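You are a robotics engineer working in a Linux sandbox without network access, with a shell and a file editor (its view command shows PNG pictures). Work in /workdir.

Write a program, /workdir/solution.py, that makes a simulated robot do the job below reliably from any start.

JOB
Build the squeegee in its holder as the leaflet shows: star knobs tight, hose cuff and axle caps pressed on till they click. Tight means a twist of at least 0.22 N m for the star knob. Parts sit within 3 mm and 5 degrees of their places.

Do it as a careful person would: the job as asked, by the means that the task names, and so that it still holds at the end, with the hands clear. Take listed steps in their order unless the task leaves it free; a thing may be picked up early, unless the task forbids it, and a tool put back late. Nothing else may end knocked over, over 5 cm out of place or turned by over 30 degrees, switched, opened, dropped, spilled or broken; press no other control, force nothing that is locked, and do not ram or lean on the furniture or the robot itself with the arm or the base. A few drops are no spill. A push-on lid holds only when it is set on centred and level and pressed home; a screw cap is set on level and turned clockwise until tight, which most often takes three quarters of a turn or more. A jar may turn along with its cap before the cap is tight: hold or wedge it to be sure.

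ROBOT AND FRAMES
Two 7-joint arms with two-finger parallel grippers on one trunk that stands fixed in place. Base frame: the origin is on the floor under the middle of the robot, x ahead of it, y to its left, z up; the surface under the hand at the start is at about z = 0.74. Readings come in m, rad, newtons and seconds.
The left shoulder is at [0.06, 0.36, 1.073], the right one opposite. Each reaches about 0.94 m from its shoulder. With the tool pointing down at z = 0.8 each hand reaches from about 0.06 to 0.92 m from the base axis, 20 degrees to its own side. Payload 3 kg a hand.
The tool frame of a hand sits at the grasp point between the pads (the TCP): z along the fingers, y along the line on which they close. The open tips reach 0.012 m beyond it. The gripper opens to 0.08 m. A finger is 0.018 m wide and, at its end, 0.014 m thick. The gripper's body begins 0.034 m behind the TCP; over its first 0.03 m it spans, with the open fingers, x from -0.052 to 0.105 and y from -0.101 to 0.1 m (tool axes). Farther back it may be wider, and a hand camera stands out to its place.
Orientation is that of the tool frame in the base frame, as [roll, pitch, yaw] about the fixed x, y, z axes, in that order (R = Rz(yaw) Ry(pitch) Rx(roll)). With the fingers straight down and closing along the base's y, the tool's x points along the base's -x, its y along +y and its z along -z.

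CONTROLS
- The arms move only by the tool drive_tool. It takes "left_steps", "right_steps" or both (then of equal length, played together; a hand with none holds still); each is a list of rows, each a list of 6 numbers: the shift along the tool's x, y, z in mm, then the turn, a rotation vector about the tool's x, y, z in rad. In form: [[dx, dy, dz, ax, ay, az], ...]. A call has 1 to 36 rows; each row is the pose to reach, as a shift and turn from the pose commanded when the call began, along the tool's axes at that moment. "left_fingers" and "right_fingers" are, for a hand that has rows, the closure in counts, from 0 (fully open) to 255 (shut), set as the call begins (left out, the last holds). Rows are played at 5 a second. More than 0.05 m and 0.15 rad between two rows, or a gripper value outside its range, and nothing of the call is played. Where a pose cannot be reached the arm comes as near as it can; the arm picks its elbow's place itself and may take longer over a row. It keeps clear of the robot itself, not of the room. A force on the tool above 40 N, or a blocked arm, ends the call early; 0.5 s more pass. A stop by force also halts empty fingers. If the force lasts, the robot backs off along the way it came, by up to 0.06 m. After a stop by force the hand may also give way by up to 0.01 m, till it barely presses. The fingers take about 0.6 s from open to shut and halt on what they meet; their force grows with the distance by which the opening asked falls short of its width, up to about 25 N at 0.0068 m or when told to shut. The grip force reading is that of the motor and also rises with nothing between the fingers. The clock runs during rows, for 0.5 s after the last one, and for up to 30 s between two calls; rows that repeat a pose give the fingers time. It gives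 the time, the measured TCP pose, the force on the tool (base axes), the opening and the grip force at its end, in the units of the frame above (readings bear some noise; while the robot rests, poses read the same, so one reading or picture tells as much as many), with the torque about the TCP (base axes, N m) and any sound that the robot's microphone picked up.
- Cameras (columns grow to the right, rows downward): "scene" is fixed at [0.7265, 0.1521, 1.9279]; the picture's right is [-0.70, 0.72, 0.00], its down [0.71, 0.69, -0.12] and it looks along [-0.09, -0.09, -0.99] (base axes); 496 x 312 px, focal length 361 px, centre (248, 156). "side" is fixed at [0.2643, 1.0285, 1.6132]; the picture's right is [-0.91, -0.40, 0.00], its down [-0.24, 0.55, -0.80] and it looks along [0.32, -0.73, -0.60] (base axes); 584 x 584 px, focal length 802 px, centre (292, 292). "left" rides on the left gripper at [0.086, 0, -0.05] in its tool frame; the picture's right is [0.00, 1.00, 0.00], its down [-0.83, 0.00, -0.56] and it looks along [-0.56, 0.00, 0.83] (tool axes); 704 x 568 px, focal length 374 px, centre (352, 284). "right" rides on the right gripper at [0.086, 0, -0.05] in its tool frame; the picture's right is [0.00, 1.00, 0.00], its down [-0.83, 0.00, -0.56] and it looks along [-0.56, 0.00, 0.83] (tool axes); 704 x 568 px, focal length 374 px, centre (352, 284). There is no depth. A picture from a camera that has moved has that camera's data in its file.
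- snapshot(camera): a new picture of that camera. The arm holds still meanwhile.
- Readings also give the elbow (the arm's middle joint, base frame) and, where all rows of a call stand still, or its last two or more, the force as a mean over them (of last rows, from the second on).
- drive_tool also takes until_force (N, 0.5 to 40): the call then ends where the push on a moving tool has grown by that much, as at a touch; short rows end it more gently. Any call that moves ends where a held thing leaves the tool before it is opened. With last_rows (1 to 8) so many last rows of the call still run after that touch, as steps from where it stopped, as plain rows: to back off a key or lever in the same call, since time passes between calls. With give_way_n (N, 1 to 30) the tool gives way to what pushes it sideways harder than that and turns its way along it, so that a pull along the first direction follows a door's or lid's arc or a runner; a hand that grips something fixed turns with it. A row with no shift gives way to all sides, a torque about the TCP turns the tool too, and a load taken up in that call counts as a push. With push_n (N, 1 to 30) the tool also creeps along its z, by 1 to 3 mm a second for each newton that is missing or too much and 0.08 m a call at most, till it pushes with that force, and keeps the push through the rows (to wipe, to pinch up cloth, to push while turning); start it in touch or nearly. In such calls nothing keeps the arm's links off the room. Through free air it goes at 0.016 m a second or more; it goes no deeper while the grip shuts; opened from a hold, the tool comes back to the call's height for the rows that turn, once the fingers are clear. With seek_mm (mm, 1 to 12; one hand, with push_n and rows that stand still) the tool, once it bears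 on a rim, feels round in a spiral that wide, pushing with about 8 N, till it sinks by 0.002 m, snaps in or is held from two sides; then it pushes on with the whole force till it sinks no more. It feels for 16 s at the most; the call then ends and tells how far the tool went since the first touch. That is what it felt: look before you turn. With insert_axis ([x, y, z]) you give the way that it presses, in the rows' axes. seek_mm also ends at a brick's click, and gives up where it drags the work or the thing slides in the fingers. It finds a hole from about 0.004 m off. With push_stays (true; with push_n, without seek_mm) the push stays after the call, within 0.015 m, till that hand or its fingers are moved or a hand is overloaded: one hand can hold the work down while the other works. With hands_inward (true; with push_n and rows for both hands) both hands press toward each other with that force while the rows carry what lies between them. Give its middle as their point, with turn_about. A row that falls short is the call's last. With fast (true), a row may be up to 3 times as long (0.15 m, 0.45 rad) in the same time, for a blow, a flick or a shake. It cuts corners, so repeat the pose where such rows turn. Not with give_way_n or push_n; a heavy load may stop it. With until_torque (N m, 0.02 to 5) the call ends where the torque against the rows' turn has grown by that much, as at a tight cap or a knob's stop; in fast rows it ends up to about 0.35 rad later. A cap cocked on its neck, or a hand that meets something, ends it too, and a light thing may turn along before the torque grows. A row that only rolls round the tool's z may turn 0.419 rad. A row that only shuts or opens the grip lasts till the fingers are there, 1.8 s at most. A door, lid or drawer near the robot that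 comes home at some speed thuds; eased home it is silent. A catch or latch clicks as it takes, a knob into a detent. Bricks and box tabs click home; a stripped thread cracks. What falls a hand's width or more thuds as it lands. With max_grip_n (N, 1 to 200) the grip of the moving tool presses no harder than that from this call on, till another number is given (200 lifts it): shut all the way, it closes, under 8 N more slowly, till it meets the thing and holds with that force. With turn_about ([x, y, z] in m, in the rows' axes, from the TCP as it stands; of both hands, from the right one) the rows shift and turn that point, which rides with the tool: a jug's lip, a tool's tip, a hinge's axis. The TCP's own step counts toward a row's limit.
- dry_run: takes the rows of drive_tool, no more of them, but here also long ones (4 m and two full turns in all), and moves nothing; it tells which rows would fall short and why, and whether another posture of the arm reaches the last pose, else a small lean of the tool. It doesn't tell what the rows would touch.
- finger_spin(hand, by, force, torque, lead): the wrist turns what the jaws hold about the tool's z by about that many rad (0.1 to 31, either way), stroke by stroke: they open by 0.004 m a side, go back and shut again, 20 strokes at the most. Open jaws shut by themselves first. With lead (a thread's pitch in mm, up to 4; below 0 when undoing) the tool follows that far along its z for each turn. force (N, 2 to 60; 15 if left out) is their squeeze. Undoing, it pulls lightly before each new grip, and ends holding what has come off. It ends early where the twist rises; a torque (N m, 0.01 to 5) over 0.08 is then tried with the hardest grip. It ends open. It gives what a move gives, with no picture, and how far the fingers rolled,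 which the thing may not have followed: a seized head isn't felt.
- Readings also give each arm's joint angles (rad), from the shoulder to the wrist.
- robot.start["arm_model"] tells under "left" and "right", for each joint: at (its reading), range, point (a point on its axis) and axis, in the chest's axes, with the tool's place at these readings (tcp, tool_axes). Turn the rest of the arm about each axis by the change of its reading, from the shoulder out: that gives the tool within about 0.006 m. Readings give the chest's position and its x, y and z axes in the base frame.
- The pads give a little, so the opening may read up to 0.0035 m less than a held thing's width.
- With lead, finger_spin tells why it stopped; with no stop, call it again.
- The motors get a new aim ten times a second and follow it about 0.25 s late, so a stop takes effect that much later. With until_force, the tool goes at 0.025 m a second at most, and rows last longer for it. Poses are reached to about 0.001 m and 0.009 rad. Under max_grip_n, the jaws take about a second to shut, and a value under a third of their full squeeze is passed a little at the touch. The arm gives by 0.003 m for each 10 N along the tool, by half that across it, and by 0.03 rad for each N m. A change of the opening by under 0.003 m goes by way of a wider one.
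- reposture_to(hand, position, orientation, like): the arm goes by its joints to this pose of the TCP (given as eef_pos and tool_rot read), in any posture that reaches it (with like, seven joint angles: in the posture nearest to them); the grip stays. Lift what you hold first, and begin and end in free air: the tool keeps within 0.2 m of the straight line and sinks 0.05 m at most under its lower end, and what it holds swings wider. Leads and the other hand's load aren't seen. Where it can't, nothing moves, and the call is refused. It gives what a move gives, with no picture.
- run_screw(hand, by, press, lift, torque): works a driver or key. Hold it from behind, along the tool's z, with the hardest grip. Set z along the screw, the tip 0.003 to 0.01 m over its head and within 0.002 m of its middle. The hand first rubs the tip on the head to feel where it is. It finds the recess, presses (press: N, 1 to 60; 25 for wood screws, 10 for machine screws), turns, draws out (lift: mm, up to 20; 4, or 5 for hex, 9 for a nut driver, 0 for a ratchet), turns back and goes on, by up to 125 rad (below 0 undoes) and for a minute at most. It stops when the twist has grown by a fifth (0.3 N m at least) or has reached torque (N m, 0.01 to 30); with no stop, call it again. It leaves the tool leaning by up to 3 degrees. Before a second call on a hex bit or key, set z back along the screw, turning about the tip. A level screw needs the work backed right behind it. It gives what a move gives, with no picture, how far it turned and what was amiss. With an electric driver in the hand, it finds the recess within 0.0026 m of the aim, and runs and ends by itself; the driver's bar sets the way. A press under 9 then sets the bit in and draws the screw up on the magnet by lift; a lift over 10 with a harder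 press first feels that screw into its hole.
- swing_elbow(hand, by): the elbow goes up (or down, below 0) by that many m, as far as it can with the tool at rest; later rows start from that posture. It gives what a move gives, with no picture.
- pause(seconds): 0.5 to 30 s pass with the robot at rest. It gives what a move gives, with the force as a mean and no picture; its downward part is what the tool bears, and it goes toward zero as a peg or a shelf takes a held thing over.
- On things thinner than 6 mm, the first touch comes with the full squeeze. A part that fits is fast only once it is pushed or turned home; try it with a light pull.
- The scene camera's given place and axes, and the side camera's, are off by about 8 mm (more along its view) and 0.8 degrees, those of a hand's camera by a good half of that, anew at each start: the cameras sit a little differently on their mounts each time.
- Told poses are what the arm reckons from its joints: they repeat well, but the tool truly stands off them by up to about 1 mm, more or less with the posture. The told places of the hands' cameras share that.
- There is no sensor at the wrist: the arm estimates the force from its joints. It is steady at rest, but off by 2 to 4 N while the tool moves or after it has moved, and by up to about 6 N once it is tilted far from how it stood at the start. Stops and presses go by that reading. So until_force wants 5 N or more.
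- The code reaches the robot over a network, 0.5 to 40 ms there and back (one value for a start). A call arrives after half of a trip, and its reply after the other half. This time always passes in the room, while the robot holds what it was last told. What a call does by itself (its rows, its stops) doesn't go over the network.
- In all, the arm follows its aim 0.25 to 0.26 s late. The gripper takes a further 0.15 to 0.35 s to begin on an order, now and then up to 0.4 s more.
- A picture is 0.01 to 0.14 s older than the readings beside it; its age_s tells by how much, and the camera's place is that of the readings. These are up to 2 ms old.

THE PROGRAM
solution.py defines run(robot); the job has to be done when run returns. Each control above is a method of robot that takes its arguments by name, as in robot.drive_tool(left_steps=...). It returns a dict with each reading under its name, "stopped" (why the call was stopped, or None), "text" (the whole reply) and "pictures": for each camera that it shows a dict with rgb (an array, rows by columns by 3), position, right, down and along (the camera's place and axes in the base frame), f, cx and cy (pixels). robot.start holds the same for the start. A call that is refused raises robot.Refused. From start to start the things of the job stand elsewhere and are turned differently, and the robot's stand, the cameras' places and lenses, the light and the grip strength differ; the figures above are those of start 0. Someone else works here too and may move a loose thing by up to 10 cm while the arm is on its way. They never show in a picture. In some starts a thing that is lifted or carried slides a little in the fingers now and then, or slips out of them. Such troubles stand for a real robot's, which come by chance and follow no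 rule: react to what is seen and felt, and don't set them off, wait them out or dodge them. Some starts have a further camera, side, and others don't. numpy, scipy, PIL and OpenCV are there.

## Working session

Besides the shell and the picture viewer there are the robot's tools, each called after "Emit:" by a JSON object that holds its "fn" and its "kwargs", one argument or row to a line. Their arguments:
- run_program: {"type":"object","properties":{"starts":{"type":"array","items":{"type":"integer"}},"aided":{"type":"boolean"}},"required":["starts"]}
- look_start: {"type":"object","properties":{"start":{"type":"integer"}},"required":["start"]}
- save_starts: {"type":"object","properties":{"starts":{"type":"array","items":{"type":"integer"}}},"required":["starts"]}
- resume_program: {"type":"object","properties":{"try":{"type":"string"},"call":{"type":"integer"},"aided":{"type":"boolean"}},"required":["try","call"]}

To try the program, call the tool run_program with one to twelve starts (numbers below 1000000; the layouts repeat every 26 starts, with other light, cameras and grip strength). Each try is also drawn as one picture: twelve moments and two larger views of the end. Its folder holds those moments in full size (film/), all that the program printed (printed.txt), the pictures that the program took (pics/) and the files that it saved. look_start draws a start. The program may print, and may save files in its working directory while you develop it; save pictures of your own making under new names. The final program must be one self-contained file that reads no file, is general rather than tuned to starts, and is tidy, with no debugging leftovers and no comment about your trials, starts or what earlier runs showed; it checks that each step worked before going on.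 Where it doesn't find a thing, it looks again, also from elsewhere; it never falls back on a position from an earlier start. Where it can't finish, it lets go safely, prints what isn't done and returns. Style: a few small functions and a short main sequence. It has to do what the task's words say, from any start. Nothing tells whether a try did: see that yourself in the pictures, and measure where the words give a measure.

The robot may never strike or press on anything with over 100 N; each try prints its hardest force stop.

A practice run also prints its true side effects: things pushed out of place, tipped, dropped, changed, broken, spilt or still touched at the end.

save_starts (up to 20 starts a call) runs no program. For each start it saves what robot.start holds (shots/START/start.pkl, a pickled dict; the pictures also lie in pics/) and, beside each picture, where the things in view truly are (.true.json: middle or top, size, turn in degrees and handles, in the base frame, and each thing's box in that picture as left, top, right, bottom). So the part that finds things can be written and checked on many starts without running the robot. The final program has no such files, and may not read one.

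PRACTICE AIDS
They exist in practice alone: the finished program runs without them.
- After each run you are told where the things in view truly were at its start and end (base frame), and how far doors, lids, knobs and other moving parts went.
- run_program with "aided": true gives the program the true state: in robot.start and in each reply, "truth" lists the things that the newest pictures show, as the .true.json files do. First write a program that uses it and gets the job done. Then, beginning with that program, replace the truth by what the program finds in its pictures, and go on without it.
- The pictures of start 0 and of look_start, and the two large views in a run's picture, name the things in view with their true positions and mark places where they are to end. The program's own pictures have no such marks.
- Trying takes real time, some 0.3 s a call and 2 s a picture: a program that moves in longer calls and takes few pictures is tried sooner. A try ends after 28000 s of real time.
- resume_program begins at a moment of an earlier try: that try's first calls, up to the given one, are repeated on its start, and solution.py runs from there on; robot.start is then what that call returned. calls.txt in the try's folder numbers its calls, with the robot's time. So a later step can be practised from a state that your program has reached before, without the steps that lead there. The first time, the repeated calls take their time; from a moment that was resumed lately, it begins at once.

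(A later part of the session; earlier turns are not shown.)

```bash
cd /workdir; cat src/40_survey.py src/45_plan.py src/48_check.py
```

```text
# ---------------------------------------------------------------- finding things

class Job:
    """The two hands, the parts that lie loose on the bench and those that are built in."""

    def __init__(self, robot):
        readings = dict(robot.start)
        self.hands = [Hand(robot, name, readings) for name in ("left", "right")]
        self.loose = []
        self.body = np.eye(4)   # the body's pose, from its place in the holder
        self.built = []         # poses from that place too
        self.todo = list(STEPS)
        self.leaflet = []       # convex pieces
        self.retrying = False   # whether the step in work has had a setback
        self.missed = None      # where the part now in work was last seen
        self.tried = []         # the poses in which it could not be gripped

    @property
    def kinds(self):
        """The kinds of part that are still to be built in."""
        return list(dict.fromkeys(kind for _, kind, _ in self.todo))

    def use(self, hand):
        """Takes the other hand out of the way, and untwists this one."""
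        for other in self.hands:
            if other is not hand or hand.twisted:
                other.park()
        return hand

    def beside_body(self):
        """The hand on whose side the body stands."""
        return self.use(self.hands[0 if self.hands[0].body[1, 3] > -0.02 else 1])

    def structure(self, hand):
        """The pieces and poses of the holder, the body and all that is built in."""
        return [(HOLDER, hand.body), (BODY.pieces, hand.body @ self.body),
                *((part.kind.pieces, hand.body @ part.pose) for part in self.built)]

    def look_at_bench(self, hand, floor=TABLE):
        """A view for loose parts on the bench or on the cover, with the rest left out."""
        view = hand.look()
        view.floor = floor
        if floor > TABLE:
            view.open &= view.paint(swept(0.19, [(45, 18), (45, 60)]), hand.body)
        for pieces, pose in self.structure(hand):
            above = [piece for piece in pieces if apply(pose, piece)[:, 2].max() > floor + 0.003]
            if above:
                view.hide(above, pose)
        return view

    def notice(self, view, kinds):
        """Brings the list of loose parts up to date with a view."""
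        found = [part for kind in kinds for part in spot(view, kind)]
        found += [remeasure(view, part) for part in self.loose if part.kind in kinds]
        plain, seen = [part for part in found if part.score > 0.45], []
        found += [toppled(view, part) for part in found
                  if part.kind.tilts and part.score > 0.02 and not any(same(part, other) for other in plain)]
        for part in sorted(found, key=lambda part: -part.score):
            if part.score > 0.35 and not any(same(part, other) for other in seen):
                seen.append(part)
        for part in seen:
            rivals = [other for other in self.loose if same(part, other)]
            if all(other.score < part.score + 0.2 * (other.kind is part.kind) for other in rivals):
                self.loose = [other for other in self.loose if other not in rivals] + [part]


def same(part, other):
    if part.kind in ROUND and other.kind in ROUND:
        return distance(part.middle, other.middle) < 0.7 * (part.kind.radius + other.kind.radius)
    return part.kind is other.kind


def overlook(hand, spot, span):
    """The tool pose from which the camera looks down at a spot from this far away."""
    pose = tool((0, 0, 0), hand.side * (max(hand.side * hand.bearing(spot) - 0.15, 0) - np.pi), 0.4)
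    sight = apply(pose, [0.086, 0, -0.05]) + span * apply(pose, [-0.38, 0, 0.925])
    return within_reach(hand, shift(*(np.asarray(spot) - sight)) @ pose)


def within_reach(hand, pose):
    for _ in range(60):
        if not hand.reaches(pose):
            pose = shift(*0.01 * (hand.shoulder - pose[:3, 3]) * [1, 1, 0]) @ pose
    return pose


def learn_body(hand):
    """Looks at the body from several sides to calibrate the hand's camera."""
    side = hand.side
    hand.travel(overlook(hand, (0.8, side * 0.08, TABLE + PLATE), 0.3), width=0.08)
    views = [hand.look()]
    body, _ = find_body(views[0])
    for y, yaw, lean, height in ((0.05, 0, -0.3, 0.12), (0.12, np.pi / 2, 0, 0.1), (0.12, np.pi, 0.45, 0.085)):
        hand.go(within_reach(hand, tool(apply(body, [-0.02, side * y, height]), -side * yaw, lean)), settle=3)
        views.append(hand.look())
    calibrate(hand, views)


def leaflet_pieces(view, body):
    """Steps that rise from the foot of the leaflet, if it is seen behind the body."""
    step, middle, half = 0.005, body[:2, 3] + [0.22, 0], np.array([0.16, 0.4])
    plan, seen = view.from_above(cv2.blur(view.rgb, (3, 3)), TABLE, middle, half, step)
    other = np.uint8(seen & (np.linalg.norm(hues(plan) - hues(BENCH), axis=-1) > 0.13))
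    patches = cv2.findContours(other, cv2.RETR_EXTERNAL, cv2.CHAIN_APPROX_SIMPLE)[0]
    feet = [middle - half + patch[:, 0, ::-1] * step for patch in patches if np.ptp(patch[:, 0, 0]) * step > 0.12]
    return [np.c_[foot + [back - step, 0], np.full(len(foot), TABLE + 0.02 + 2.7 * back)]
            for foot in feet for back in np.arange(0, 0.08, 0.008)]


def scan(job, hand, x, y, span, floor=TABLE):
    """Looks down at a place and notes the small parts there."""
    job.use(hand).travel(overlook(hand, (x, y, floor), span), width=0.08)
    view = job.look_at_bench(hand, floor)
    job.notice(view, ROUND)
    return view


def survey(job):
    for hand in job.hands[::-1]:
        learn_body(job.use(hand))
        for x, y, span in ((0.02, 0.13, 0.36), (0, 0.45, 0.36), (-0.13, 0.33, 0.33)):
            job.leaflet += leaflet_pieces(scan(job, hand, *apply(hand.body, (x, hand.side * y, 0))[:2], span), hand.body)
    find_round(job, ROUND)
    find_arc(job, job.beside_body(), PLAIN)


def find_round(job, kinds):
    """The loose parts of these kinds; looks all over the bench and the cover while some are missing."""
    def known():
        return [part for part in job.loose if part.kind in kinds]

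    wanted = sum(kind in kinds for _, kind, _ in job.todo)
    places = [(0.04, 0.34, 0.2, TABLE)] + [(x, y, 0.28, TABLE) for x in (-0.11, 0.07) for y in (0.3, 0.06, 0.52)]
    places += [(0.01, y, 0.2, COVER_TOP) for y in (0.04, 0.12) if len(job.built) >= len(ARCS)]
    for (x, y, span, floor), side in product(places, (1, -1)):
        if len(known()) < wanted:
            place = apply(job.hands[0].body, (x, side * y, 0))
            scan(job, job.hands[int(place[1] < 0)], *place[:2], span, floor)
    if not known():
        raise Setback(f"no {kinds[0].name} was found")
    return known()


def find_arc(job, hand, kind):
    """Looks for a strip or the cover, from more than one place if need be."""
    for x, y, span in ((-0.125, 0.0, 0.34), (-0.07, 0.12, 0.4), (-0.15, -0.1, 0.4)):
        place = apply(hand.body, (x, hand.side * y, -PLATE))
        hand.travel(overlook(hand, place, span), width=0.08)
        job.loose = [part for part in job.loose if part.kind in ROUND]
        job.notice(job.look_at_bench(hand), job.kinds)
        for part in job.loose:
            if part.kind is kind:
                return part
    raise Setback(f"the {kind.name} was not found")


# ---------------------------------------------------------------- choosing a grip

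# Ways to get round a part: play of the fingers, length of a level slide in, cost.
WAYS_IN = [(0.016, 0, 0), (0.008, 0, 0.3), (0.005, 0, 0.9), (0.014, 0.04, 1.0), (0.008, 0.04, 1.3), (0.005, 0.04, 1.9)]
DROPS = {KNOB: [0], SEAL: [0.037], CUFF: [0], CAP: [0]}     # how high over its seat a part may be let go


class Relief:
    """The height of a set of convex pieces over the whole bench, on a grid of 1 mm."""

    CORNER, SIZE = np.array([0.35, -0.85]), np.array([800, 1700])

    def __init__(self, pieces):
        self.tops = {0: np.full(self.SIZE, TABLE, np.float32)}
        for corners in sorted(pieces, key=lambda corners: corners[:, 2].max()):
            cv2.fillConvexPoly(self.tops[0], cv2.convexHull(np.column_stack(self.cells(corners)[::-1])),
                               corners[:, 2].max())

    def cells(self, points):
        return tuple(np.clip((points[:, :2] - self.CORNER) * 1000 + 0.5, 0, self.SIZE - 1).astype(np.int32).T)

    def rise(self, points, margin):
        """How far the points have to rise to be over all that is within the margin, in mm."""
        if margin not in self.tops:
            shape = cv2.MORPH_ELLIPSE if margin < 7 else cv2.MORPH_RECT
            self.tops[margin] = cv2.dilate(self.tops[0], cv2.getStructuringElement(shape, (2 * margin + 1,) * 2))
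        return np.max(self.tops[margin][self.cells(points)] - points[:, 2], initial=-1)

    def crowding(self, points):
        """What it costs to bring the points down this near to things."""
        costs = ((5, 0), (3, 0.3), (2, 0.8), (1, 1.6))
        return next((cost for margin, cost in costs if self.rise(points, margin) < -0.001), np.inf)

    def by_room(self, moves, points):
        """The moves that give the points ample room on the bench, and then the others by their room."""
        room = cv2.distanceTransform(np.uint8(self.tops[0] < TABLE + 0.001), cv2.DIST_L2, 5)
        return sorted(moves, key=lambda move: -min(room[self.cells(apply(move, points))].min(), 55))


def obstacles(job, hand, but=None, below=np.inf):
    """The relief of all that stands on the bench; what begins above a height is left out."""
    placed = job.structure(hand) + [(part.kind.pieces, part.pose) for part in job.loose if part is not but]
    pieces = [apply(pose, piece) for pieces, pose in placed for piece in pieces]
    return Relief([piece for piece in pieces if piece[:, 2].min() < below] + job.leaflet)


@cache
def hand_points(opening):
    """Points on the lower part of a hand, in the tool frame."""
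    a = opening * 500
    slabs = [(-9, 9, a, a + 13.5, z) for z in (12, 8, 4, 0, -3, -6)]
    slabs += [(-10, 10, a + 8, a + min(8.5 - 0.84 * z, 27), z) for z in (-10, -14, -18, -22, -26, -30)]
    slabs += [(-x, x, 0, 101, z) for x, z in ((16, -34), (17.5, -39), (19, -44), (20.5, -50), (21, -58), (22, -68))]
    slabs += [(-23, 23, 0, 40, -58), (-28, 28, 0, 40, -68), (-52, -30, 0, 16, -44), (30, 72, 0, 8, -60), (72, 105, 0, 20, -47)]
    return np.array([(x, side * y, z) for x0, x1, y0, y1, z in slabs for side in (-1, 1)
                     for x in np.linspace(x0, x1, 6) for y in np.linspace(y0, y1, int((y1 - y0) / 4) + 2)]) / 1000


@cache
def yaws(count):
    return np.array([turn(z=yaw) for yaw in (np.arange(count) / count - 0.25) * 2 * np.pi])


def hold_at(lean, point, height):
    """A hold is the tool's pose in a part's frame; this one has a point of the tool on the part's axis."""
    return tool((0, 0, height), 0, lean) @ shift(*-np.array(point))


def firm_holds(kind):
    """Holds with the middle of the pads, each with its cost."""
    return [(hold_at(lean, (0, y, 0.003), kind.grip_height + 0.009 * (np.cos(lean) + np.sin(lean))), lean)
            for lean in np.arange(0.1, 0.91, 0.1) for y in {kind.wall, -kind.wall}]


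def tip_holds(kind):
    """Holds on a part's very top with the tips of the pads. They do to get it out of a tight place."""
    holds = [(hold_at(lean, (x, y, 0.011), kind.grip_top - 0.0035), 2.2 + 60 * abs(x))
             for x in (0, -0.004, -0.0075) for lean in np.arange(0.12, 0.93, 0.04) for y in {kind.wall, -kind.wall}]
    return [(hold, cost) for hold, cost in holds if apply(hold, (-0.009, 0, 0.012))[2] > 0.0018]


def fallen_holds(kind):
    """Holds on the widest band of a part, from all sides but those where it would meet the palm."""
    heights = np.unique(np.clip(kind.widest.mean() + np.array([-0.003, 0, 0.003]), *kind.widest))
    holds = [(hold_at(lean, (0, 0, depth), height), 100 * depth)
             for depth, height, lean in product((0.003, 0.007, 0.0095), heights, np.arange(-3.1, 3.2, 0.1))]
    return [(hold, cost) for hold, cost in holds if apply(inv(hold), np.vstack(kind.pieces))[:, 2].min() > -0.03]


def backed(pose, by):
    """A leaning tool pose, drawn back level."""
    return shift(*-by * pose[:2, 2] / np.linalg.norm(pose[:2, 2])) @ pose


@dataclass
class Stance:
    """A way to have the fingers round a part."""
    cost: float = np.inf
    pose: np.ndarray = None
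    opening: float = 0.0
    slide: float = 0.0      # the level way in, to a part under the body's edge
    drop: float = 0.0
    stroke: float = 0.0     # how far a knob is turned with one grip


@dataclass
class Plan:
    cost: float = np.inf
    hand: Hand = None
    hold: np.ndarray = None
    pick: Stance = None
    put: Stance = None


class Planner:
    """Chooses how one hand picks a loose part up and sets it down, on the body or on the bench."""

    def __init__(self, job, hand, part, seat):
        self.hand, self.part, self.seat, self.tried = hand, part, seat, job.tried
        self.relief, self.floor = obstacles(job, hand, part), obstacles(job, hand, part, below=TABLE + 0.02)
        self.places = free_places(job, part, self.relief) if seat is None else [hand.body @ seat]
        self.spare = 0.0025 if seat is None else 0.006
        self.width = 2 * part.kind.radius if part.fallen else part.kind.grip_width
        self.crown = ring(part.kind.radius - 0.003, part.corners[:, 2].max()) + np.r_[part.middle[:2, 3], 0]

    def holds(self):
        return firm_holds(self.part.kind) + (tip_holds(self.part.kind) if self.seat is None else [])

    def round_about(self, place, hold, count):
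        """The hold at so many turns round a part, the cheapest with the camera on the far side."""
        poses = [pose for pose in place @ yaws(count) @ hold if abs(pose[2, 1]) < 0.07 and pose[2, 2] < -0.55]
        costs = [0.3 * (1 - np.cos(heading(pose) - self.hand.bearing(place[:3, 3]))) for pose in poses]
        return sorted(zip(poses, costs), key=lambda way: way[1])

    def way_in(self, pose, opening, slide):
        """What it costs to bring the hand to a pose, to shut it, and to take the part out the same way."""
        points = np.vstack([apply(pose, hand_points(opening)), apply(pose, hand_points(self.width)), self.crown])
        back = (backed(pose, slide) - pose)[:3, 3]
        cost = self.relief.crowding(points + back)
        if slide and cost < np.inf:
            points = np.vstack([points + share * back for share in np.arange(0, 1, 0.15)])
            low = points[:, 2] < TABLE + PLATE - PLATE_THICKNESS - 0.002
            cost = max(cost, self.floor.crowding(points[low]), self.relief.crowding(points[~low]))
        return cost

    def grips(self, hold):
        return self.round_about(self.part.pose, hold, 10 if self.part.kind is KNOB and self.seat is not None else 48)

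    def pick(self, hold, budget):
        best, ways = Stance(budget), WAYS_IN[:3] if self.part.kind.wall else WAYS_IN
        for (play, slide, extra), (pose, cost) in product(ways, self.grips(hold)):
            opening = self.width + play + 0.006 * self.part.fallen
            cost += extra + sum(abs(pose - other).max() < 0.15 for other in self.tried)
            if cost < best.cost and self.hand.reaches(pose, at_height(pose, TRAVEL), spare=self.spare):
                cost += self.way_in(pose, opening, slide)
                if cost < best.cost:
                    best = Stance(cost, pose, opening, slide)
        return best

    def put(self, hold, budget):
        kind, best, seated = self.part.kind, Stance(budget), self.seat is not None
        drops = DROPS.get(kind, [0, 0.004, 0.008, 0.012]) if seated else [0]
        strokes = [LOBE, LOBE / 2] if seated and kind is KNOB else [0]
        for place, drop, stroke in product(self.places, drops, strokes):
            for pose, cost in self.round_about(raised(place, drop), hold, 96 if stroke else 24):
                cost += 60 * (drop - drops[0]) + (stroke < strokes[0])
                if cost > best.cost - 0.01:
                    break
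                poses = [place @ turn(z=-angle) @ inv(place) @ pose for angle in np.arange(0, stroke + 0.1, LOBE / 4)]
                if self.hand.reaches(*poses, at_height(pose, TRAVEL)):
                    points = hand_points(kind.grip_width + 0.006)
                    cost += self.relief.crowding(np.vstack([apply(pose, points) for pose in poses]))
                    if cost < best.cost:
                        best = Stance(cost, poses[0], drop=drop, stroke=stroke)
        return best


class Righter(Planner):
    """Plans to set a fallen part down as nearly upright as one grip allows."""

    def holds(self):
        return fallen_holds(self.part.kind) if self.seat is None else []

    def grips(self, hold):
        """The fingers may also come askew, and turn the part into line as they shut."""
        middle = shift(*self.part.middle[:3, 3])
        return [(pose, cost + 5 * abs(skew)) for skew in ((0,) if self.part.tilt > 3 else (0, 0.45, -0.45))
                for pose, cost in self.round_about(middle @ turn(z=skew) @ inv(middle) @ self.part.pose, hold, 48)]

    def put(self, hold, budget):
        best, points = Stance(budget), hand_points(round(self.width + 0.008, 3))
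        corners = apply(inv(hold), np.vstack(self.part.kind.pieces))
        for lean in np.arange(-0.5, 0.91, 0.1):
            leaning = tool((0, 0, 0), 0, lean)
            foot = apply(leaning, corners)[:, 2].min()
            drop = max(foot - apply(leaning, points)[:, 2].min() + 0.003, 0)
            least = 5 * Part(self.part.kind, leaning @ inv(hold)).tilt + 100 * drop
            for place, yaw in product(self.places, (np.pi, 0)) if least < best.cost else ():
                pose = raised(place, drop - foot) @ turn(z=self.hand.bearing(place[:3, 3]) + yaw) @ leaning
                if self.hand.reaches(pose, at_height(pose, TRAVEL)):
                    cost = least + self.relief.crowding(apply(pose, np.vstack([points, corners + [0, 0, -0.003]])))
                    if cost < best.cost:
                        best = Stance(cost, pose)
        return best


def plan_carry(job, hands, part, seat=None):
    """The cheapest way to carry a part to a seat or, with none given, to a free place on the bench."""
    best = Plan()
    for hand in hands:
        if np.linalg.norm(part.pose[:2, 3] - hand.shoulder[:2]) > 0.92:
            continue
        planner = (Righter if part.fallen else Planner)(job, hand, part, seat)
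        for hold, cost in planner.holds():
            if cost < best.cost and (pick := planner.pick(hold, best.cost - cost)).pose is not None:
                put = planner.put(hold, best.cost - cost - pick.cost)
                if put.pose is not None:
                    best = Plan(cost + pick.cost + put.cost, hand, hold, pick, put)
    return best


def plan_rake(job, hand, part):
    """The first and last pose in which shut fingers draw a part toward the robot."""
    before, after, points = obstacles(job, hand), obstacles(job, hand, part), hand_points(0.0)
    ways = [(np.inf, None)]
    for lean, aside, length in product((-0.1, -0.2, -0.3, -0.4), (0, 0.004, -0.004, 0.007, -0.007), (0.06, 0.04)):
        behind = shift(*part.middle[:2, 3] + [part.kind.radius + 0.008, aside], part.floor)
        poses = [shift(-x) @ behind @ hold_at(lean, (0.009, 0, 0.012), 0.0025) for x in np.linspace(0, length, 7)]
        if hand.reaches(poses[0], at_height(poses[0], TRAVEL)):
            cost = max(before.crowding(apply(poses[0], points)), *(after.crowding(apply(pose, points)) for pose in poses))
            ways.append((cost + 50 * abs(aside) - 10 * length, poses[::6]))
    cost, poses = min(ways, key=lambda way: way[0])
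    if cost == np.inf:
        raise Setback(f"the hands can't get at a {part.kind.name}")
    return poses


def free_places(job, part, relief):
    """The emptiest places where both hands reach or, while the long parts lie there, to the side."""
    x, y = job.hands[0].body[:2, 3]
    if len(job.built) < len(ARCS):
        ys = y + np.sign(part.pose[1, 3] - y) * np.arange(0.33, 0.52, 0.03)
        places = [shift(x - back, y, TABLE) for back in (0.12, 0.09, 0.15, 0.06, 0.18) for y in ys]
    else:
        places = [shift(x - back, y, TABLE) for back in (0.15, 0.13, 0.17) for y in (0, 0.03, -0.03, 0.06, -0.06, 0.1, -0.1)]
    return relief.by_room(places, np.zeros((1, 3)))[:4]


# ---------------------------------------------------------------- checking

def in_fingers(hand, view, kind, held, spread, most=0.045):
    """Measures how a part sits in the fingers; one that has slid or turned too far is not used as it is."""
    expected = hand.pose @ held
    pose, support = fit(view, HUB if kind is WHEEL else kind, expected, spread, hand.pose, (8, 4, 2) if kind in ROUND else (24, 16, 8, 4, 2))
    view.hide(kind.pieces, pose)
    sunk = abs(pose[2, 3] - expected[2, 3]) if kind in ROUND else 0
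    if kind in ROUND:       # its height is known better than the picture tells
        seen, due = (apply(p, [0, 0, kind.height / 2]) for p in (pose, expected))
        pose = shift(*(view.ground(view.project(seen), due[2]) - seen)) @ pose
    slip = untwist(inv(hand.pose) @ pose @ inv(held))
    if support < 0.35 or sunk > 0.0055 or np.linalg.norm(slip[:3]) > 0.0035 or np.linalg.norm(slip[3:]) > most:
        raise Setback(f"the {kind.name} has slid in the fingers")
    return inv(hand.pose) @ pose


def on_body(view, hand, kind, seat, spread):
    """Measures a part at its seat, leaving out the post that stands up through it."""
    for y, radius, top in POSTS:
        rim = seat[2, 3] + kind.height
        if kind in ROUND and kind not in (KNOB, CAP) and abs(y - seat[1, 3]) < 0.01 and rim < top:
            view.hide([np.vstack([ring(radius, rim), ring(radius, top + 0.008 * (y == 0))])], hand.body @ on_arc(y), 2)
    return measure(view, SHOWING.get(kind, kind), hand.body @ seat, spread, alone=False)


def is_seated(hand, kind, seat):
    spread = (0.001, 0.001, 0.005, 0.02, 0.02, 0.2) if kind in ROUND else (0.001, 0.002, 0.02, 0.1, 0.02, 0.004)
    part = on_body(hand.look(), hand, kind, seat, spread)
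    off = untwist(inv(hand.body @ seat) @ part.pose)
    slack = 0.006 if kind is GRID else 0.0035
    return part.score > 0.25 and off[2] < slack and abs(off[3]) < (0.08 if kind in ROUND else 0.03)


def has_fallen_home(hand, kind, seat):
    hand.travel(overlook(hand, apply(hand.body @ seat, (0, hand.side * 0.05, kind.height)), 0.22), width=0.08)
    return is_seated(hand, kind, seat)


def leave_seated(hand, kind, seat, play):
    """Lets go and looks; a part that is not home is taken up again."""
    pose, source = hand.aim, hand.source
    hand.let_go(play)
    if not is_seated(hand, kind, seat):
        hand.feel(pose)
        hand.take(kind)
        hand.source = source
        raise Setback(f"the {kind.name} did not go home")
```

```bash
cd /workdir; cat src/60_round.py src/70_body.py src/80_run.py; cat dev/x5.py; cat dev/debug.py
```

```text
# ---------------------------------------------------------------- the round parts

def approach(job, plan, part, back, height):
    """Brings the hand at least this high over its stance at a part, and clear of all that is near."""
    hand, stance = plan.hand, plan.pick
    pose = backed(stance.pose, stance.slide + back)
    rise = obstacles(job, hand, part).rise(apply(pose, hand_points(stance.opening)), 6)
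    pose = raised(pose, max(rise + 0.006, height))
    if abs(at_height(hand.aim, pose[2, 3]) - pose).max() > 0.012:
        hand.travel(pose, width=stance.opening)
    hand.trim(pose, width=stance.opening)


def find_again(job, part, looks):
    """Measures a loose part and its neighbours afresh, with one look after another till it shows."""
    part.score = 0
    for look in looks:
        look()
        for other in job.loose:
            if other is not part and other.kind is part.kind and distance(other.middle, part.middle) < part.kind.radius:
                return other
    job.loose = [other for other in job.loose if other is not part]
    raise Setback(f"a {part.kind.name} is not where it was")


def look_closely(job, plan, part, back):
    approach(job, plan, part, back, 0.045)
    job.notice(job.look_at_bench(plan.hand, part.floor), ROUND)


def grasp(hand, kind, stance):
    """Brings the fingers round a part, grips it and takes it out from under the body's edge."""
    entry = backed(stance.pose, stance.slide)
    try:
        for goal in (entry, stance.pose) if stance.slide else (entry,):
            if hand.feel(goal) and distance(hand.pose, goal) > 0.003:
                raise Setback(f"the fingers struck something by the {kind.name}")
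        hand.take(kind)
        hand.source = entry
        return hand.pose
    except Setback:
        hand.grip(stance.opening)
        raise
    finally:
        if stance.slide:
            hand.feel(raised(hand.aim, 0.001), raised(at_height(entry, hand.aim[2, 3]), 0.001), force=15)


def pick_round(job, part, plan, seat=None):
    """Picks a round part up. Returns the hand, how it holds the part, and its stance at the part's place."""
    kind, job.missed = part.kind, part.middle[:2, 3]
    if plan.cost == np.inf:
        raise Setback(f"the hands can't get at a {kind.name}")
    hand = job.use(plan.hand)
    part = find_again(job, part, [partial(look_closely, job, plan, part, back) for back in (0, 0.04, 0.08)])
    plan = plan_carry(job, [hand], part, seat)
    if plan.cost == np.inf:
        raise Setback(f"the fingers don't fit round a {kind.name}")
    tips = apply(plan.pick.pose, hand_points(plan.pick.opening))[:, 2].min()
    approach(job, plan, part, 0, part.corners[:, 2].max() + 0.004 - tips)
    job.tried.append(plan.pick.pose)
    held = inv(grasp(hand, kind, plan.pick)) @ part.pose
    held[1, 3] = inv(plan.hold)[1, 3]
    job.loose.remove(part)
    return hand, held, plan.put


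def set_out(job, part, plan):
    """Moves a part to a free place on the bench; one that has fallen over is stood up on the way."""
    hand, held, stance = pick_round(job, part, plan)
    carry(job, hand, part.kind, held, raised(stance.pose, 0.008))
    hand.feel(raised(stance.pose, 0.0005), pace=0.002)
    part = Part(part.kind, hand.pose @ held)
    hand.let_go()
    if part.tilt > 0.05:
        scan(job, hand, *part.middle[:2, 3], 0.22)
    else:
        job.loose.append(replace(part, pose=at_height(part.pose, TABLE)))


def rake(job, part):
    """Draws a part out of a place where the fingers don't fit round it."""
    hand, job.missed = job.hands[int(part.pose[1, 3] < 0)], part.middle[:2, 3]
    part = find_again(job, part, [partial(scan, job, hand, *job.missed, 0.22, part.floor)])
    start, end = plan_rake(job, hand, part)
    hand.travel(raised(start, part.kind.height + 0.02), width=0)
    hand.trim(raised(start, part.kind.height + 0.004))
    if hand.feel(start):
        raise Setback(f"the fingers struck something by the {part.kind.name}")
    hand.feel(end, force=10, pace=0.005)
    job.loose.remove(part)
    scan(job, hand, *hand.pose[:2, 3], 0.22)


def make_room(job, part):
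    """Sets a part out or, where the hands can't get at it, its nearest neighbour."""
    for other in sorted(job.loose, key=lambda other: distance(other.middle, part.middle)):
        if other.kind in ROUND and distance(other.middle, part.middle) < 0.09:
            plan = plan_carry(job, job.hands, other)
            if plan.cost < np.inf:
                return set_out(job, other, plan)
    rake(job, part)


def choose(job, kind, seat):
    """The leftmost part of a kind, with a plan to bring it. One that is awkward to bring is first set out."""
    for _ in range(6):
        part = max(find_round(job, [kind]), key=lambda part: (part.floor, part.pose[1, 3]))
        plan = plan_carry(job, job.hands, part, seat)
        if plan.cost < AWKWARD or plan.cost < plan_carry(job, job.hands, part).cost + 0.5:
            break
        make_room(job, part)
    return part, plan


def post_place(job, hand, view, kind, seat):
    """Where a seat is, corrected by the neck or by the part that is already on its post."""
    for part in (Part(NECK, np.eye(4)), *job.built):
        if part.kind is GUIDES.get(kind) and abs(part.pose[1, 3] - seat[1, 3]) < 0.01:
            seen = on_body(view, hand, part.kind, part.pose, (0.002, 0.002, 0.0005, 0, 0, 0))
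            if seen.score > 0.4:
                return at_height(seen.pose, (hand.body @ seat)[2, 3])
    return hand.body @ seat


def bring(job, kind, seat):
    """Fetches a part and holds it just over its post. Returns the hand, the grip and the stance."""
    hand, held, stance = pick_round(job, *choose(job, kind, seat), seat)
    rise = obstacles(job, hand).rise((hand.body @ seat)[None, :3, 3], 2)
    over = raised(stance.pose, max(rise + 0.012, OVER_NECK - seat[2, 3]) - stance.drop)
    fronts = [shift(-by) @ over for by in (0.09, 0.07)]
    fronts = [pose for pose in fronts if hand.reaches(pose, at_height(pose, hand.aim[2, 3] + 0.03))]
    carry(job, hand, kind, held, *fronts[:1], backed(over, kind.radius * (kind in GUIDES)))
    view = hand.look()
    held = in_fingers(hand, view, kind, held, (0.002, 0.0006, 0.002, 0.005, 0.02, 0.02))
    place = raised(post_place(job, hand, view, kind, seat), stance.drop)
    stance.pose = shift(*(place[:3, 3] - (stance.pose @ held)[:3, 3])) @ stance.pose
    hand.trim(raised(stance.pose, rise + 0.003 - stance.drop))
    return hand, held, stance


def fit_loose(job, kind, seat):
    """Sets on a part that only has to rest on its seat."""
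    hand, _, stance = bring(job, kind, seat)
    lower(hand, kind, stance.pose, 0.0025)
    leave_seated(hand, kind, seat, 0.006)


def fit_seal(job, kind, seat):
    """The seal is held by its wall, so it is let go over the neck, and pressed home if it hangs."""
    hand, held, stance = bring(job, kind, seat)
    hand.feel(stance.pose, pace=0.002)
    hand.let_go()
    astride = raised(stance.pose @ shift(y=held[1, 3]), 0.005 - stance.drop)
    for _ in range(2):
        if is_seated(hand, kind, seat):
            return
        hand.go(raised(astride, 0.045), width=0.035)
        with suppress(Setback):
            lower(hand, kind, astride, 0.004)
        hand.go(at_height(hand.aim, astride[2, 3] + 0.06), width=0.05)
    if not is_seated(hand, kind, seat):
        raise Setback("the seal did not go home")


def fit_snap(job, kind, seat):
    """Sets a part on and presses, harder each time, till it clicks."""
    hand, _, stance = bring(job, kind, seat)
    lower(hand, kind, stance.pose, 0.007)
    for force in (12, 20, 28):
        hand.feel(raised(hand.aim, -0.03), force=force, pace=0.0015)
        if hand.clicked:
            return hand.let_go()
    raise Setback(f"the {kind.name} did not click")


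def lobes_seen(hand, place):
    """The turn of the knob between the open fingers, times five; nan if it doesn't show."""
    knob = measure(hand.look(), KNOB, place, (0.001, 0.001, 0.003, 0, 0, 0.3), alone=False)
    return 5 * heading(knob.pose) if knob.score > 0.2 else np.nan


def screw_down(hand, place, stroke):
    """Turns the held knob stroke by stroke till it is seen to stand while the pads slip.

    A slipping stroke still takes the knob a little further, so a weak grip makes more of them.
    """
    start, done, stalls, grip, lobes = raised(hand.aim, -0.001), 0, 0, GRIP, np.nan

    def swung(angles):
        return [place @ turn(z=-angle) @ inv(place) @ raised(start, -LEAD * min(done + angle, THREAD))
                for angle in angles]

    while stalls < max(5, 34 - grip) and done < 2 * THREAD:
        angle = stroke if done < THREAD else min(stroke, 0.75 * LOBE)
        hand.play(swung([0, 0, *np.linspace(0, angle, round(8 * angle) + 1)]), 0)
        if not hand.holds(KNOB):
            raise Setback("a star knob came off its stud")
        angle, grip = heading(start @ inv(hand.aim)), hand.read("grip_force")
        done += max(angle, 0.1)
        hand.play([hand.aim] * 2 + swung(np.linspace(angle, 0, 4)[1:]), 0.045, fast=True)
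        hand.find_aim(0.0015)
        if done >= THREAD:
            before, lobes = lobes, lobes_seen(hand, place)
            stalls += abs(wrapped(lobes - before)) < 0.7


def fit_knob(job, kind, seat):
    """Sets a knob on its stud, feels for the thread if it sits high, and screws it tight."""
    hand, held, stance = bring(job, kind, seat)
    hand.feel(raised(stance.pose, 0.003), pace=0.002)
    if hand.pose[2, 3] > stance.pose[2, 3] + 0.0083:
        hand.seek()
        lower(hand, kind, stance.pose, 0.0115)
    screw_down(hand, shift(*(hand.pose @ held)[:2, 3], (hand.body @ seat)[2, 3]), stance.stroke)
    leave_seated(hand, kind, seat, 0.01)


# ---------------------------------------------------------------- parts that the body hems in

def alone(job, body, steps=()):
    """The job as it would be with the body in this pose, these steps done and nothing else on the bench."""
    then = copy(job)
    then.body, then.loose, then.built = body, [], [Part(kind, seat) for _, kind, seat in steps]
    return then


def is_hemmed_in(job, part):
    """Whether there will be no firm hold on a part once the steps before its own are done."""
    last = max(index for index, (_, kind, _) in enumerate(STEPS) if kind is part.kind)
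    planners = [Planner(alone(job, np.eye(4), STEPS[:last]), hand, part, STEPS[last][2]) for hand in job.hands]
    return all(planner.pick(hold, AWKWARD - cost).pose is None
               for planner in planners for hold, cost in firm_holds(part.kind))


def hemmed_in(job, side):
    """The parts that the body hems in on its left or its right half."""
    return [part for part in job.loose if part.kind in ROUND and not part.fallen
            and side * (part.pose - job.hands[0].body)[1, 3] > 0 and is_hemmed_in(job, part)]


def sight_body(job, hand):
    """Looks where the body now is. Returns whether it is in its holder."""
    hand.travel(overlook(hand, (hand.body @ job.body)[:3, 3], 0.26), width=0.08)
    view = hand.look()
    pose, support = fit(view, BODY, hand.body, (0.002, 0.002, 0.002, 0.005, 0.005, 0.01), reaches=(4, 3, 2))
    if support < 0.45:
        pose, support = max((find_body(view, TABLE + z, 0.03) for z in (PLATE, PLATE_THICKNESS + COVER.height, 0.038)),
                            key=lambda result: result[1])
    if support < 0.4:
        raise Setback("the body was not seen clearly")
    off = untwist(inv(hand.body) @ pose)
    at_home = np.linalg.norm(off[:3]) < 0.004 and np.linalg.norm(off[3:]) < 0.03
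    job.body = np.eye(4) if at_home else twist(off)
    return at_home


def neck_grip(job, hand, goal):
    """A grip on the neck that closes across the body as far as reach allows, so that the body can't nod."""
    start, relief = hand.body @ job.body, obstacles(job, hand)
    ways = product(np.arange(0, 2 * np.pi, np.pi / 18), np.arange(-0.4, 0.61, 0.1))
    for yaw, lean in sorted(ways, key=lambda way: abs(np.cos(way[0])) + 0.5 * abs(way[1])):
        grip = turn(z=yaw) @ hold_at(lean, (0, 0, 0.003), 0.02)
        poses = [raised(place @ grip, by) for place in (start, goal) for by in (0, 0.06)]
        if hand.reaches(*poses) and relief.crowding(apply(start @ grip, hand_points(0.044))) < 1:
            return grip
    raise Setback("the hands can't get at the body")


def body_in_fingers(hand, held):
    """Measures how the body sits in the fingers. It may have turned about its neck."""
    view, pose = hand.look(), hand.pose @ held
    fits = [fit(view, BODY, pose @ turn(z=yaw), (0.001, 0.001, 0.002, 0.05, 0.02, 0.02)) for yaw in np.arange(-0.3, 0.31, 0.03)]
    pose, support = max(fits, key=lambda result: result[1])
    if support < 0.35:
        raise Setback("the body has slid in the fingers")
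    return inv(hand.pose) @ pose


def hover(hand, held, place):
    """Holds the body over a place. If it has caught on a pin, it is levelled till it comes free."""
    over = at_height(place, OVER_PINS)
    for _ in range(4):
        hand.go(over @ inv(held), pace=0.008)
        hand.source, lag = place @ inv(held), distance(hand.pose, over @ inv(held))
        held = body_in_fingers(hand, held)
        if lag < 0.003 and abs(untwist(inv(over) @ hand.pose @ held)[3]) < 0.04:
            return held
    raise Setback("the body hangs askew")


def move_body(job, hand, goal):
    """Carries the bare body off its pins or onto them. Returns whether it is then in its holder."""
    start, grip = hand.body @ job.body, neck_grip(job, hand, goal)
    hand.travel(raised(start @ grip, 0.04), width=0.044)
    start, _ = fit(hand.look(), BODY, start, (0.002, 0.002, 0.002, 0.005, 0.005, 0.01))
    hand.trim(raised(start @ grip, 0.03))
    if hand.feel(start @ grip):
        raise Setback("the fingers struck the body")
    hand.take(BODY)
    held = hover(hand, hover(hand, inv(hand.pose) @ start, start), goal)
    hand.trim(at_height(goal, OVER_PINS - 0.008) @ inv(held))
    lower(hand, BODY, goal @ inv(held), 0.005)
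    hand.let_go()
    job.body = inv(hand.body) @ goal
    return sight_body(job, hand)


def clear_away(job, find, *details):
    """Sets parts out till no more are found."""
    for _ in range(8):
        parts = find(job, *details)
        if not parts:
            return
        make_room(job, parts[0])
    raise Setback("a part could not be cleared away")


def underneath(job, footprint):
    return [part for part in job.loose if part.kind in ROUND and footprint.rise(part.corners, 6) > 0.01]


def lay_body_aside(job, side):
    """Lays the body on the cover, a little to one side, once the small parts there are out of its way."""
    cover = next((part for part in job.loose if part.kind is COVER), None) or find_arc(job, job.beside_body(), COVER)
    goal = raised(slid(cover.pose, cover.pose[1, 3] - job.hands[0].body[1, 3] - side * 0.04), COVER.height + PLATE_THICKNESS)
    clear_away(job, underneath, Relief([apply(goal, piece) for piece in BODY.pieces]))
    move_body(job, job.beside_body(), goal)


def clear_body(job):
    """Sets out the parts that lie under or behind the body, while it is bare and can be lifted off."""
    sight_body(job, job.beside_body())
    for side in (1, -1):
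        if any(plan_carry(alone(job, job.body), job.hands, part).cost > AWKWARD for part in hemmed_in(job, side)):
            lay_body_aside(job, -side)
        clear_away(job, hemmed_in, side)


def seat_body(job):
    """Sees that the body is in its holder, and puts it back if it has been lifted off."""
    hand = job.beside_body()
    if not (sight_body(job, hand) or move_body(job, hand, hand.body)):
        raise Setback("the body did not go home")


# ---------------------------------------------------------------- the job

STEPS = [(fit_strip, PLAIN, shift(SLOTS[0], 0, -0.04)),
         (fit_strip, NOTCHED, shift(SLOTS[1], 0, -0.04)),
         (fit_cover, COVER, shift(z=0.009)),
         *((fit_loose, WASHER, on_arc(y, 0.018)) for y in STUDS),
         *((fit_knob, KNOB, on_arc(y, 0.026)) for y in STUDS),
         (fit_loose, GRID, shift(z=0.038)),
         (fit_seal, SEAL, shift(z=0.018)),
         (fit_snap, CUFF, shift(z=0.0267)),
         *((fit_loose, BUSH, on_arc(y, 0.0)) for y in AXLES),
         *((fit_loose, WHEEL, on_arc(y, 0.0025)) for y in AXLES),
         *((fit_snap, CAP, on_arc(y, 0.021)) for y in AXLES)]


def put_back(hand):
    """Sets what the hand still holds down where it came from, and lifts the hand clear."""
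    if hand.source is not None and hand.width > 0.003:
        hand.feel(raised(hand.aim, 0.01), force=30)
        if not hand.feel(at_height(hand.aim, max(hand.aim[2, 3], TRAVEL - 0.03)), force=15):
            with suppress(Setback):
                hand.travel(raised(hand.source, 0.02), height=TRAVEL - 0.03, pace=0.03)
            hand.feel(at_height(hand.aim, hand.source[2, 3] + 0.0005), pace=0.003)
    hand.let_go()


def recover(job):
    """Frees the hands and looks again where the part in work was last seen."""
    for hand in job.hands:
        if hand.source is not None and hand.width < 0.003:
            job.missed = hand.pose[:2, 3]
        if hand.source is not None or hand.aim[2, 3] < TRAVEL:
            with suppress(Setback):
                put_back(hand)
    if job.missed is not None:
        scan(job, job.hands[int(job.missed[1] < 0)], *job.missed, 0.28)


def attempt(job, step, tries=8):
    """Does one step, beginning it afresh after a setback. Returns whether it worked."""
    job.tried = []
    for count in range(tries):
        job.missed, job.retrying = None, count > 0
        try:
            step(job)
            return True
        except Setback as setback:
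            print(f"Setback: {setback}.")
        with suppress(Setback):
            recover(job)
    return False


def fit_next(job):
    step, kind, seat = job.todo[0]
    step(job, kind, seat)
    job.built.append(Part(kind, seat))
    del job.todo[0]


def run(robot):
    job = Job(robot)
    if attempt(job, survey):
        attempt(job, clear_body)
        if attempt(job, seat_body):
            while job.todo and attempt(job, fit_next):
                pass
    for hand in job.hands:
        with suppress(Setback):
            hand.park()
    left = [kind.name for _, kind, _ in job.todo]
    print("Not done: " + ", ".join(left) if left else "The squeegee is built.")
DROPS_AT = {114: (0.35, 0.5), 109: (0.3, 0.85), 104: (0.15, 0.7), 105: (0.45, 1.0), 110: (0.4, 0.3), 113: (0.6, 0.6), 118: (0.8, 0.15), 119: (0.25, 0.78),
            122: (0.95, 0.4), 124: (0.5, 0.92), 129: (0.7, 0.55), 133: (0.38, 0.65)}.get(int(START), ())
PENDING = dict(zip(STRIPS, DROPS_AT))
_enter = enter_slot
def enter_slot(job, hand, kind, seat, held, short):
    f = PENDING.pop(kind, None)
    if f is None: return _enter(job, hand, kind, seat, held, short)
    over = raised(hand.body @ seat @ turn(x=-0.03 * hand.side) @ inv(held), 0.068); z = over[2, 3] + 0.04 * (seat[0, 3] > 0)
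    hand.go(at_height(hand.aim, z), pace=0.025, settle=0)
    a, b = hand.angles(hand.aim), hand.angles(at_height(over, z))
    def at(s):
        q = a + (b - a) * min(max(s, 0), 1); return shift(*q[:3]) @ turn(*q[3:6]) @ turn(z=q[6]) @ DOWN
    d = 0.022 / np.linalg.norm(b[:3] - a[:3])
    hand.go(at(f - d), pace=0.025, settle=0)
    hand.play([at(f + d * i) for i in range(4)], 0.035); hand.grip(0)
    note('TROUBLE', kind.name, f, truth_near(hand, hand.pose, 0.3)[:0], [(x['name'][:7], x['centre'], x.get('yaw'), x.get('tilt')) for x in (hand.robot.snapshot(camera='scene').get('truth') or []) if 'strip' in x['name']]); CALLS[0] += 1
    raise Setback('dropped on purpose')
_ff = find_fallen
def find_fallen(job, hand, kind):
    p = _ff(job, hand, kind); note('FALLEN', kind.name, round(float(p.score), 2), np.round((p.pose @ STRIP_MIDDLE)[:3, 3], 3), 'z', np.round(p.pose[:3, 2], 2), 'x', np.round(p.pose[:3, 0], 2)); return p
_pl = plan_lift
def plan_lift(job, hands, strip):
    p = _pl(job, hands, strip); note('LIFT', round(float(strip.score), 2), np.round((strip.pose @ STRIP_MIDDLE)[:3, 3], 4), np.round(strip.pose[:3, 2], 2), round(p.cost, 2), p.hand and (p.hand.name, mm(p.hold)[:3], p.pick.opening)); return p
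GO_ON = True
SKIP.extend((COVER,) + ROUND)
if int(START) not in (129, 133): clear_body = lambda job: None


# ======== dev hooks
import pickle, time, traceback, os, builtins
np.set_printoptions(precision=4, suppress=True, linewidth=200)
Kind.__repr__ = lambda s: s.name
LOG = []; EVENTS = []; VERBOSE = [False]; HANDS = {}
def note(*a):
    t = HANDS['left'].readings['t'] if HANDS else 0
    line = f"[{t:.0f} c{CALLS[0]} v{len(LOG)-1} {time.time() - T0:.0f}] " + ' '.join(str(x) for x in a); EVENTS.append(line)
    with open('trace.txt', 'a') as f: f.write(line + '\n')
CALLS = [0]; T0 = time.time()
def mm(p): return np.round(untwist(p) * 1000, 1).tolist()
_init = Hand.__init__
def _i(self, robot, name, readings):
    _init(self, robot, name, readings); HANDS[name] = self
Hand.__init__ = _i
def _look(self):
    CALLS[0] += 1
    reply = self.robot.snapshot(camera=self.name); pic = reply["pictures"][self.name]; TRUTH[0] = reply.get('truth') or []
    v = View(pic, self); v.index = len(LOG)
    import inspect
    LOG.append(dict({k: x for k, x in pic.items() if k != 'rgb'}, jpg=cv2.imencode('.png', pic['rgb'])[1] if SAVE_PICS else None, cam=self.name, tcp=self.pose, width=self.width, gain=self.gain, mount=self.mount, body=self.body, fits=[], tag=inspect.stack()[1].function, t=self.readings['t']))
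    return v
SAVE_PICS = False; TRUTH = [[]]
Hand.look = _look
_fit = fit
def fit(view, kind, pose, *a, **k):
    r = _fit(view, kind, pose, *a, **k)
    if hasattr(view, 'index'):
        LOG[view.index]['fits'].append(('body' if kind is BODY else kind.name, pose, r[0], r[1]))
        if kind is BODY and k.get('reaches') != (6, 4, 3, 2) and a[0][3] != 0.05: note('  fit body', 'sup %.2f' % r[1], 'at', np.round(r[0][:3, 3], 4).tolist(), 'moved', mm(inv(pose) @ r[0]))
    return r
_play = Hand.play
def _p(self, poses, width=None, **o):
    CALLS[0] += 1
    import inspect
    try: e = _play(self, poses, width, **dict(o))
    except Setback as x: note('REFUSED', x); raise
    r = self.readings
    extra = ' | '.join(l for l in r['text'].split('\n') if not l.startswith(('t:', 'left_', 'right_', 'chest', 'left j', 'right j')))
    who = '>'.join(f.function for f in inspect.stack()[1:3][::-1])
    o = {k: v for k, v in o.items() if k != 'insert_axis'}
    note(self.name[0], who, len(poses), 'w>%.4f' % width if width is not None else '', o or '', 'p', self.read('eef_pos').tolist(), 'miss', np.round(np.r_[self.pose[:3, 3] - poses[-1][:3, 3], untwist(self.pose @ inv(poses[-1]))[3:]] * 1000, 1).tolist(), 'F', self.read('ft_force').tolist(), 'T', self.read('ft_torque').tolist(), 'w', self.width, float(self.read('grip_force')), extra)
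    return e
Hand.play = _p
_park = Hand.park
def _pk(self):
    orig = self.robot.reposture_to
    class R:
        def __getattr__(s, n): return getattr(robot, n)
        def reposture_to(s, **k): CALLS[0] += 1; note('REPOSTURE', self.name, self.read('joint angles')); return orig(**k)
    robot = self.robot; self.robot = R()
    try: _park(self)
    finally: self.robot = robot
Hand.park = _pk
_measure = measure
def measure(view, kind, *a, **k):
    n = len(LOG[view.index]['fits']) if hasattr(view, 'index') else 0
    p = _measure(view, kind, *a, **k)
    if hasattr(view, 'index'):
        LOG[view.index]['fits'][n:] = [(kind.name, a[0], p.pose, p.score)]
    return p
def dump():
    pickle.dump(LOG, open('log.pkl', 'wb'))
_run = run
def print(*a, **k):
    note('PRINT', *a)
    if not str(a[0]).startswith('Setback'): builtins.print(str(a[0])[:60], *a[1:], **k)
def run(robot):
    t0 = time.time()
    try: _run(robot)
    except Exception: 
        note(traceback.format_exc()); builtins.print(traceback.format_exc()[-400:])
    dump(); print('real s', round(time.time() - t0), 'cpu', round(time.process_time()))
ALL_KINDS = {k.name: k for k in (PLAIN, NOTCHED, COVER) + ROUND}
def mark(job, name):
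    """saves the state so that a resumed try can go on from here"""
    st = dict(hands=[{k: v for k, v in h.__dict__.items() if k not in ('robot', 'readings')} for h in job.hands],
              loose=[(p.kind.name, p.pose, p.score) for p in job.loose], built=[(p.kind.name, p.pose, p.score) for p in job.built],
              todo=[next(i for i, s in enumerate(STEPS) if s is t) for t in job.todo], leaflet=job.leaflet, body=job.body, readings={k: v for k, v in job.hands[0].readings.items() if k not in ('pictures', 'truth')}, calls=CALLS[0])
    pickle.dump(st, open(f'state_{CALLS[0]}.pkl', 'wb')); note('MARK', name, CALLS[0]); dump()
def restore(robot, path):
    import base64; st = pickle.loads(base64.b64decode(path)); job = Job.__new__(Job); job.hands = []
    for d in st['hands']:
        h = Hand.__new__(Hand); h.__dict__.update(d); h.robot = robot; h.readings = st['readings']; h.readings.update({k: v for k, v in robot.start.items() if k in h.readings}); h.aim = h.pose if distance(h.aim, h.pose) > 0.0015 else h.aim; job.hands.append(h); HANDS[h.name] = h
    job.missed = None; job.tried = []; job.body = st.get('body', np.eye(4)); job.leaflet = st.get('leaflet', [])
    for h in job.hands: h.__dict__.setdefault('source', None); h.__dict__.setdefault('clicked', False)
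    job.loose, job.built = ([Part(ALL_KINDS[n], p, s) for n, p, s in st[k]] for k in ('loose', 'built')); CALLS[0] = st['calls']
    job.retrying = False; job.todo = [STEPS[i] for i in st.get('todo', range(len(job.built), len(STEPS)))]
    return job
def truth_near(hand, place, r=0.03):
    CALLS[0] += 1
    t = hand.robot.snapshot(camera=hand.name).get('truth') or []
    if isinstance(t, dict): t = t.get('things', t)
    try: return [(x['name'], x['centre'], x.get('yaw'), x.get('tilt'), x.get('foot_top_z')) for x in t if 'centre' in x and np.hypot(x['centre'][0] - place[0, 3], x['centre'][1] - place[1, 3]) < r]
    except Exception: return str(t)[:400]
START = os.getcwd().split('start')[-1]
_attempt = attempt
SKIP = []; TRUST = []; GO_ON = False
def attempt(job, step, **k):
    a = job.todo[0][1:] if step is fit_next else ()
    name = a[0].name if a else step.__name__
    if a and a[0] in SKIP: job.built.append(Part(*job.todo.pop(0)[1:])); return True
    note('STEP', len(job.built), name)
    if step is not survey: mark(job, f'before {len(job.built)} {name}')
    r = _attempt(job, step, **(dict(tries=5) if GO_ON else k))
    if a and not r and GO_ON: note('GAVE UP', name); job.built.append(Part(*job.todo.pop(0)[1:])); r = True
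    if step is survey: pickle.dump(([h.body for h in job.hands], [(p.kind.name, p.pose, p.score) for p in job.loose], job.leaflet), open('layout.pkl', 'wb'))
    if step is survey: note('LOOSE', len(job.loose), [(p.kind.name.split()[-1], *np.round(p.pose[:2, 3] * 1000).astype(int).tolist(), round(float(p.score), 2)) for p in job.loose])
    return r
_in_fingers = in_fingers
def in_fingers(hand, view, kind, held, *a, **k):
    try: return _in_fingers(hand, view, kind, held, *a, **k)
    finally:
        for _, _, p, sc in [f for f in LOG[view.index]['fits'] if f[0] in (kind.name, 'body')][-1:]: note('HELD', kind.name, round(float(sc), 2), mm(inv(hand.pose) @ p @ inv(held)))
_on_body = on_body
def on_body(view, hand, kind, seat, spread):
    p = _on_body(view, hand, kind, seat, spread); note('ONBODY', LOG[view.index]['tag'], kind.name, round(float(p.score), 2), mm(inv(hand.body @ seat) @ p.pose)); return p
_is_seated = is_seated
def is_seated(hand, kind, seat):
    r = _is_seated(hand, kind, seat)
    if not r: note('NOT SEATED', kind.name)
    return r or kind in TRUST
_plan_carry = plan_carry
def plan_carry(job, hands, part, seat=None):
    r = _plan_carry(job, hands, part, seat)
    note('PLAN', part.kind.name, 'out' if seat is None else '', np.round(part.pose[:2, 3], 4), round(r.cost, 2), *([r.hand.name, 'lean %.2f' % np.arccos(-r.hold[2, 2]), 'put %.1f' % r.put.cost, r.put.drop, round(r.put.stroke, 2)] if r.hand else [])); return r
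_sight = sight_body
def sight_body(job, hand):
    r = _sight(job, hand); note('SIGHT', mm(job.body)); return r
_lobes_seen = lobes_seen
def lobes_seen(hand, place):
    r = _lobes_seen(hand, place); t = TRUTH[0]
    if isinstance(t, dict): t = t.get('things', t)
    try: t = [(x['centre'][2], x.get('yaw'), x.get('tilt')) for x in t if 'knob' in x['name'] and np.hypot(x['centre'][0] - place[0, 3], x['centre'][1] - place[1, 3]) < 0.02]
    except Exception: t = str(t)[:200]
    note('LOBES %.1f' % (np.degrees(r / 5) % 72), 'score %.2f' % LOG[-1]['fits'][-1][3], t); return r
_grasp = grasp
def grasp(hand, kind, stance):
    note('GRASP', kind.name, 'cost %.2f' % stance.cost, 'play %.0f' % ((stance.opening - kind.grip_width) * 1000), 'slide', stance.slide); return _grasp(hand, kind, stance)
```

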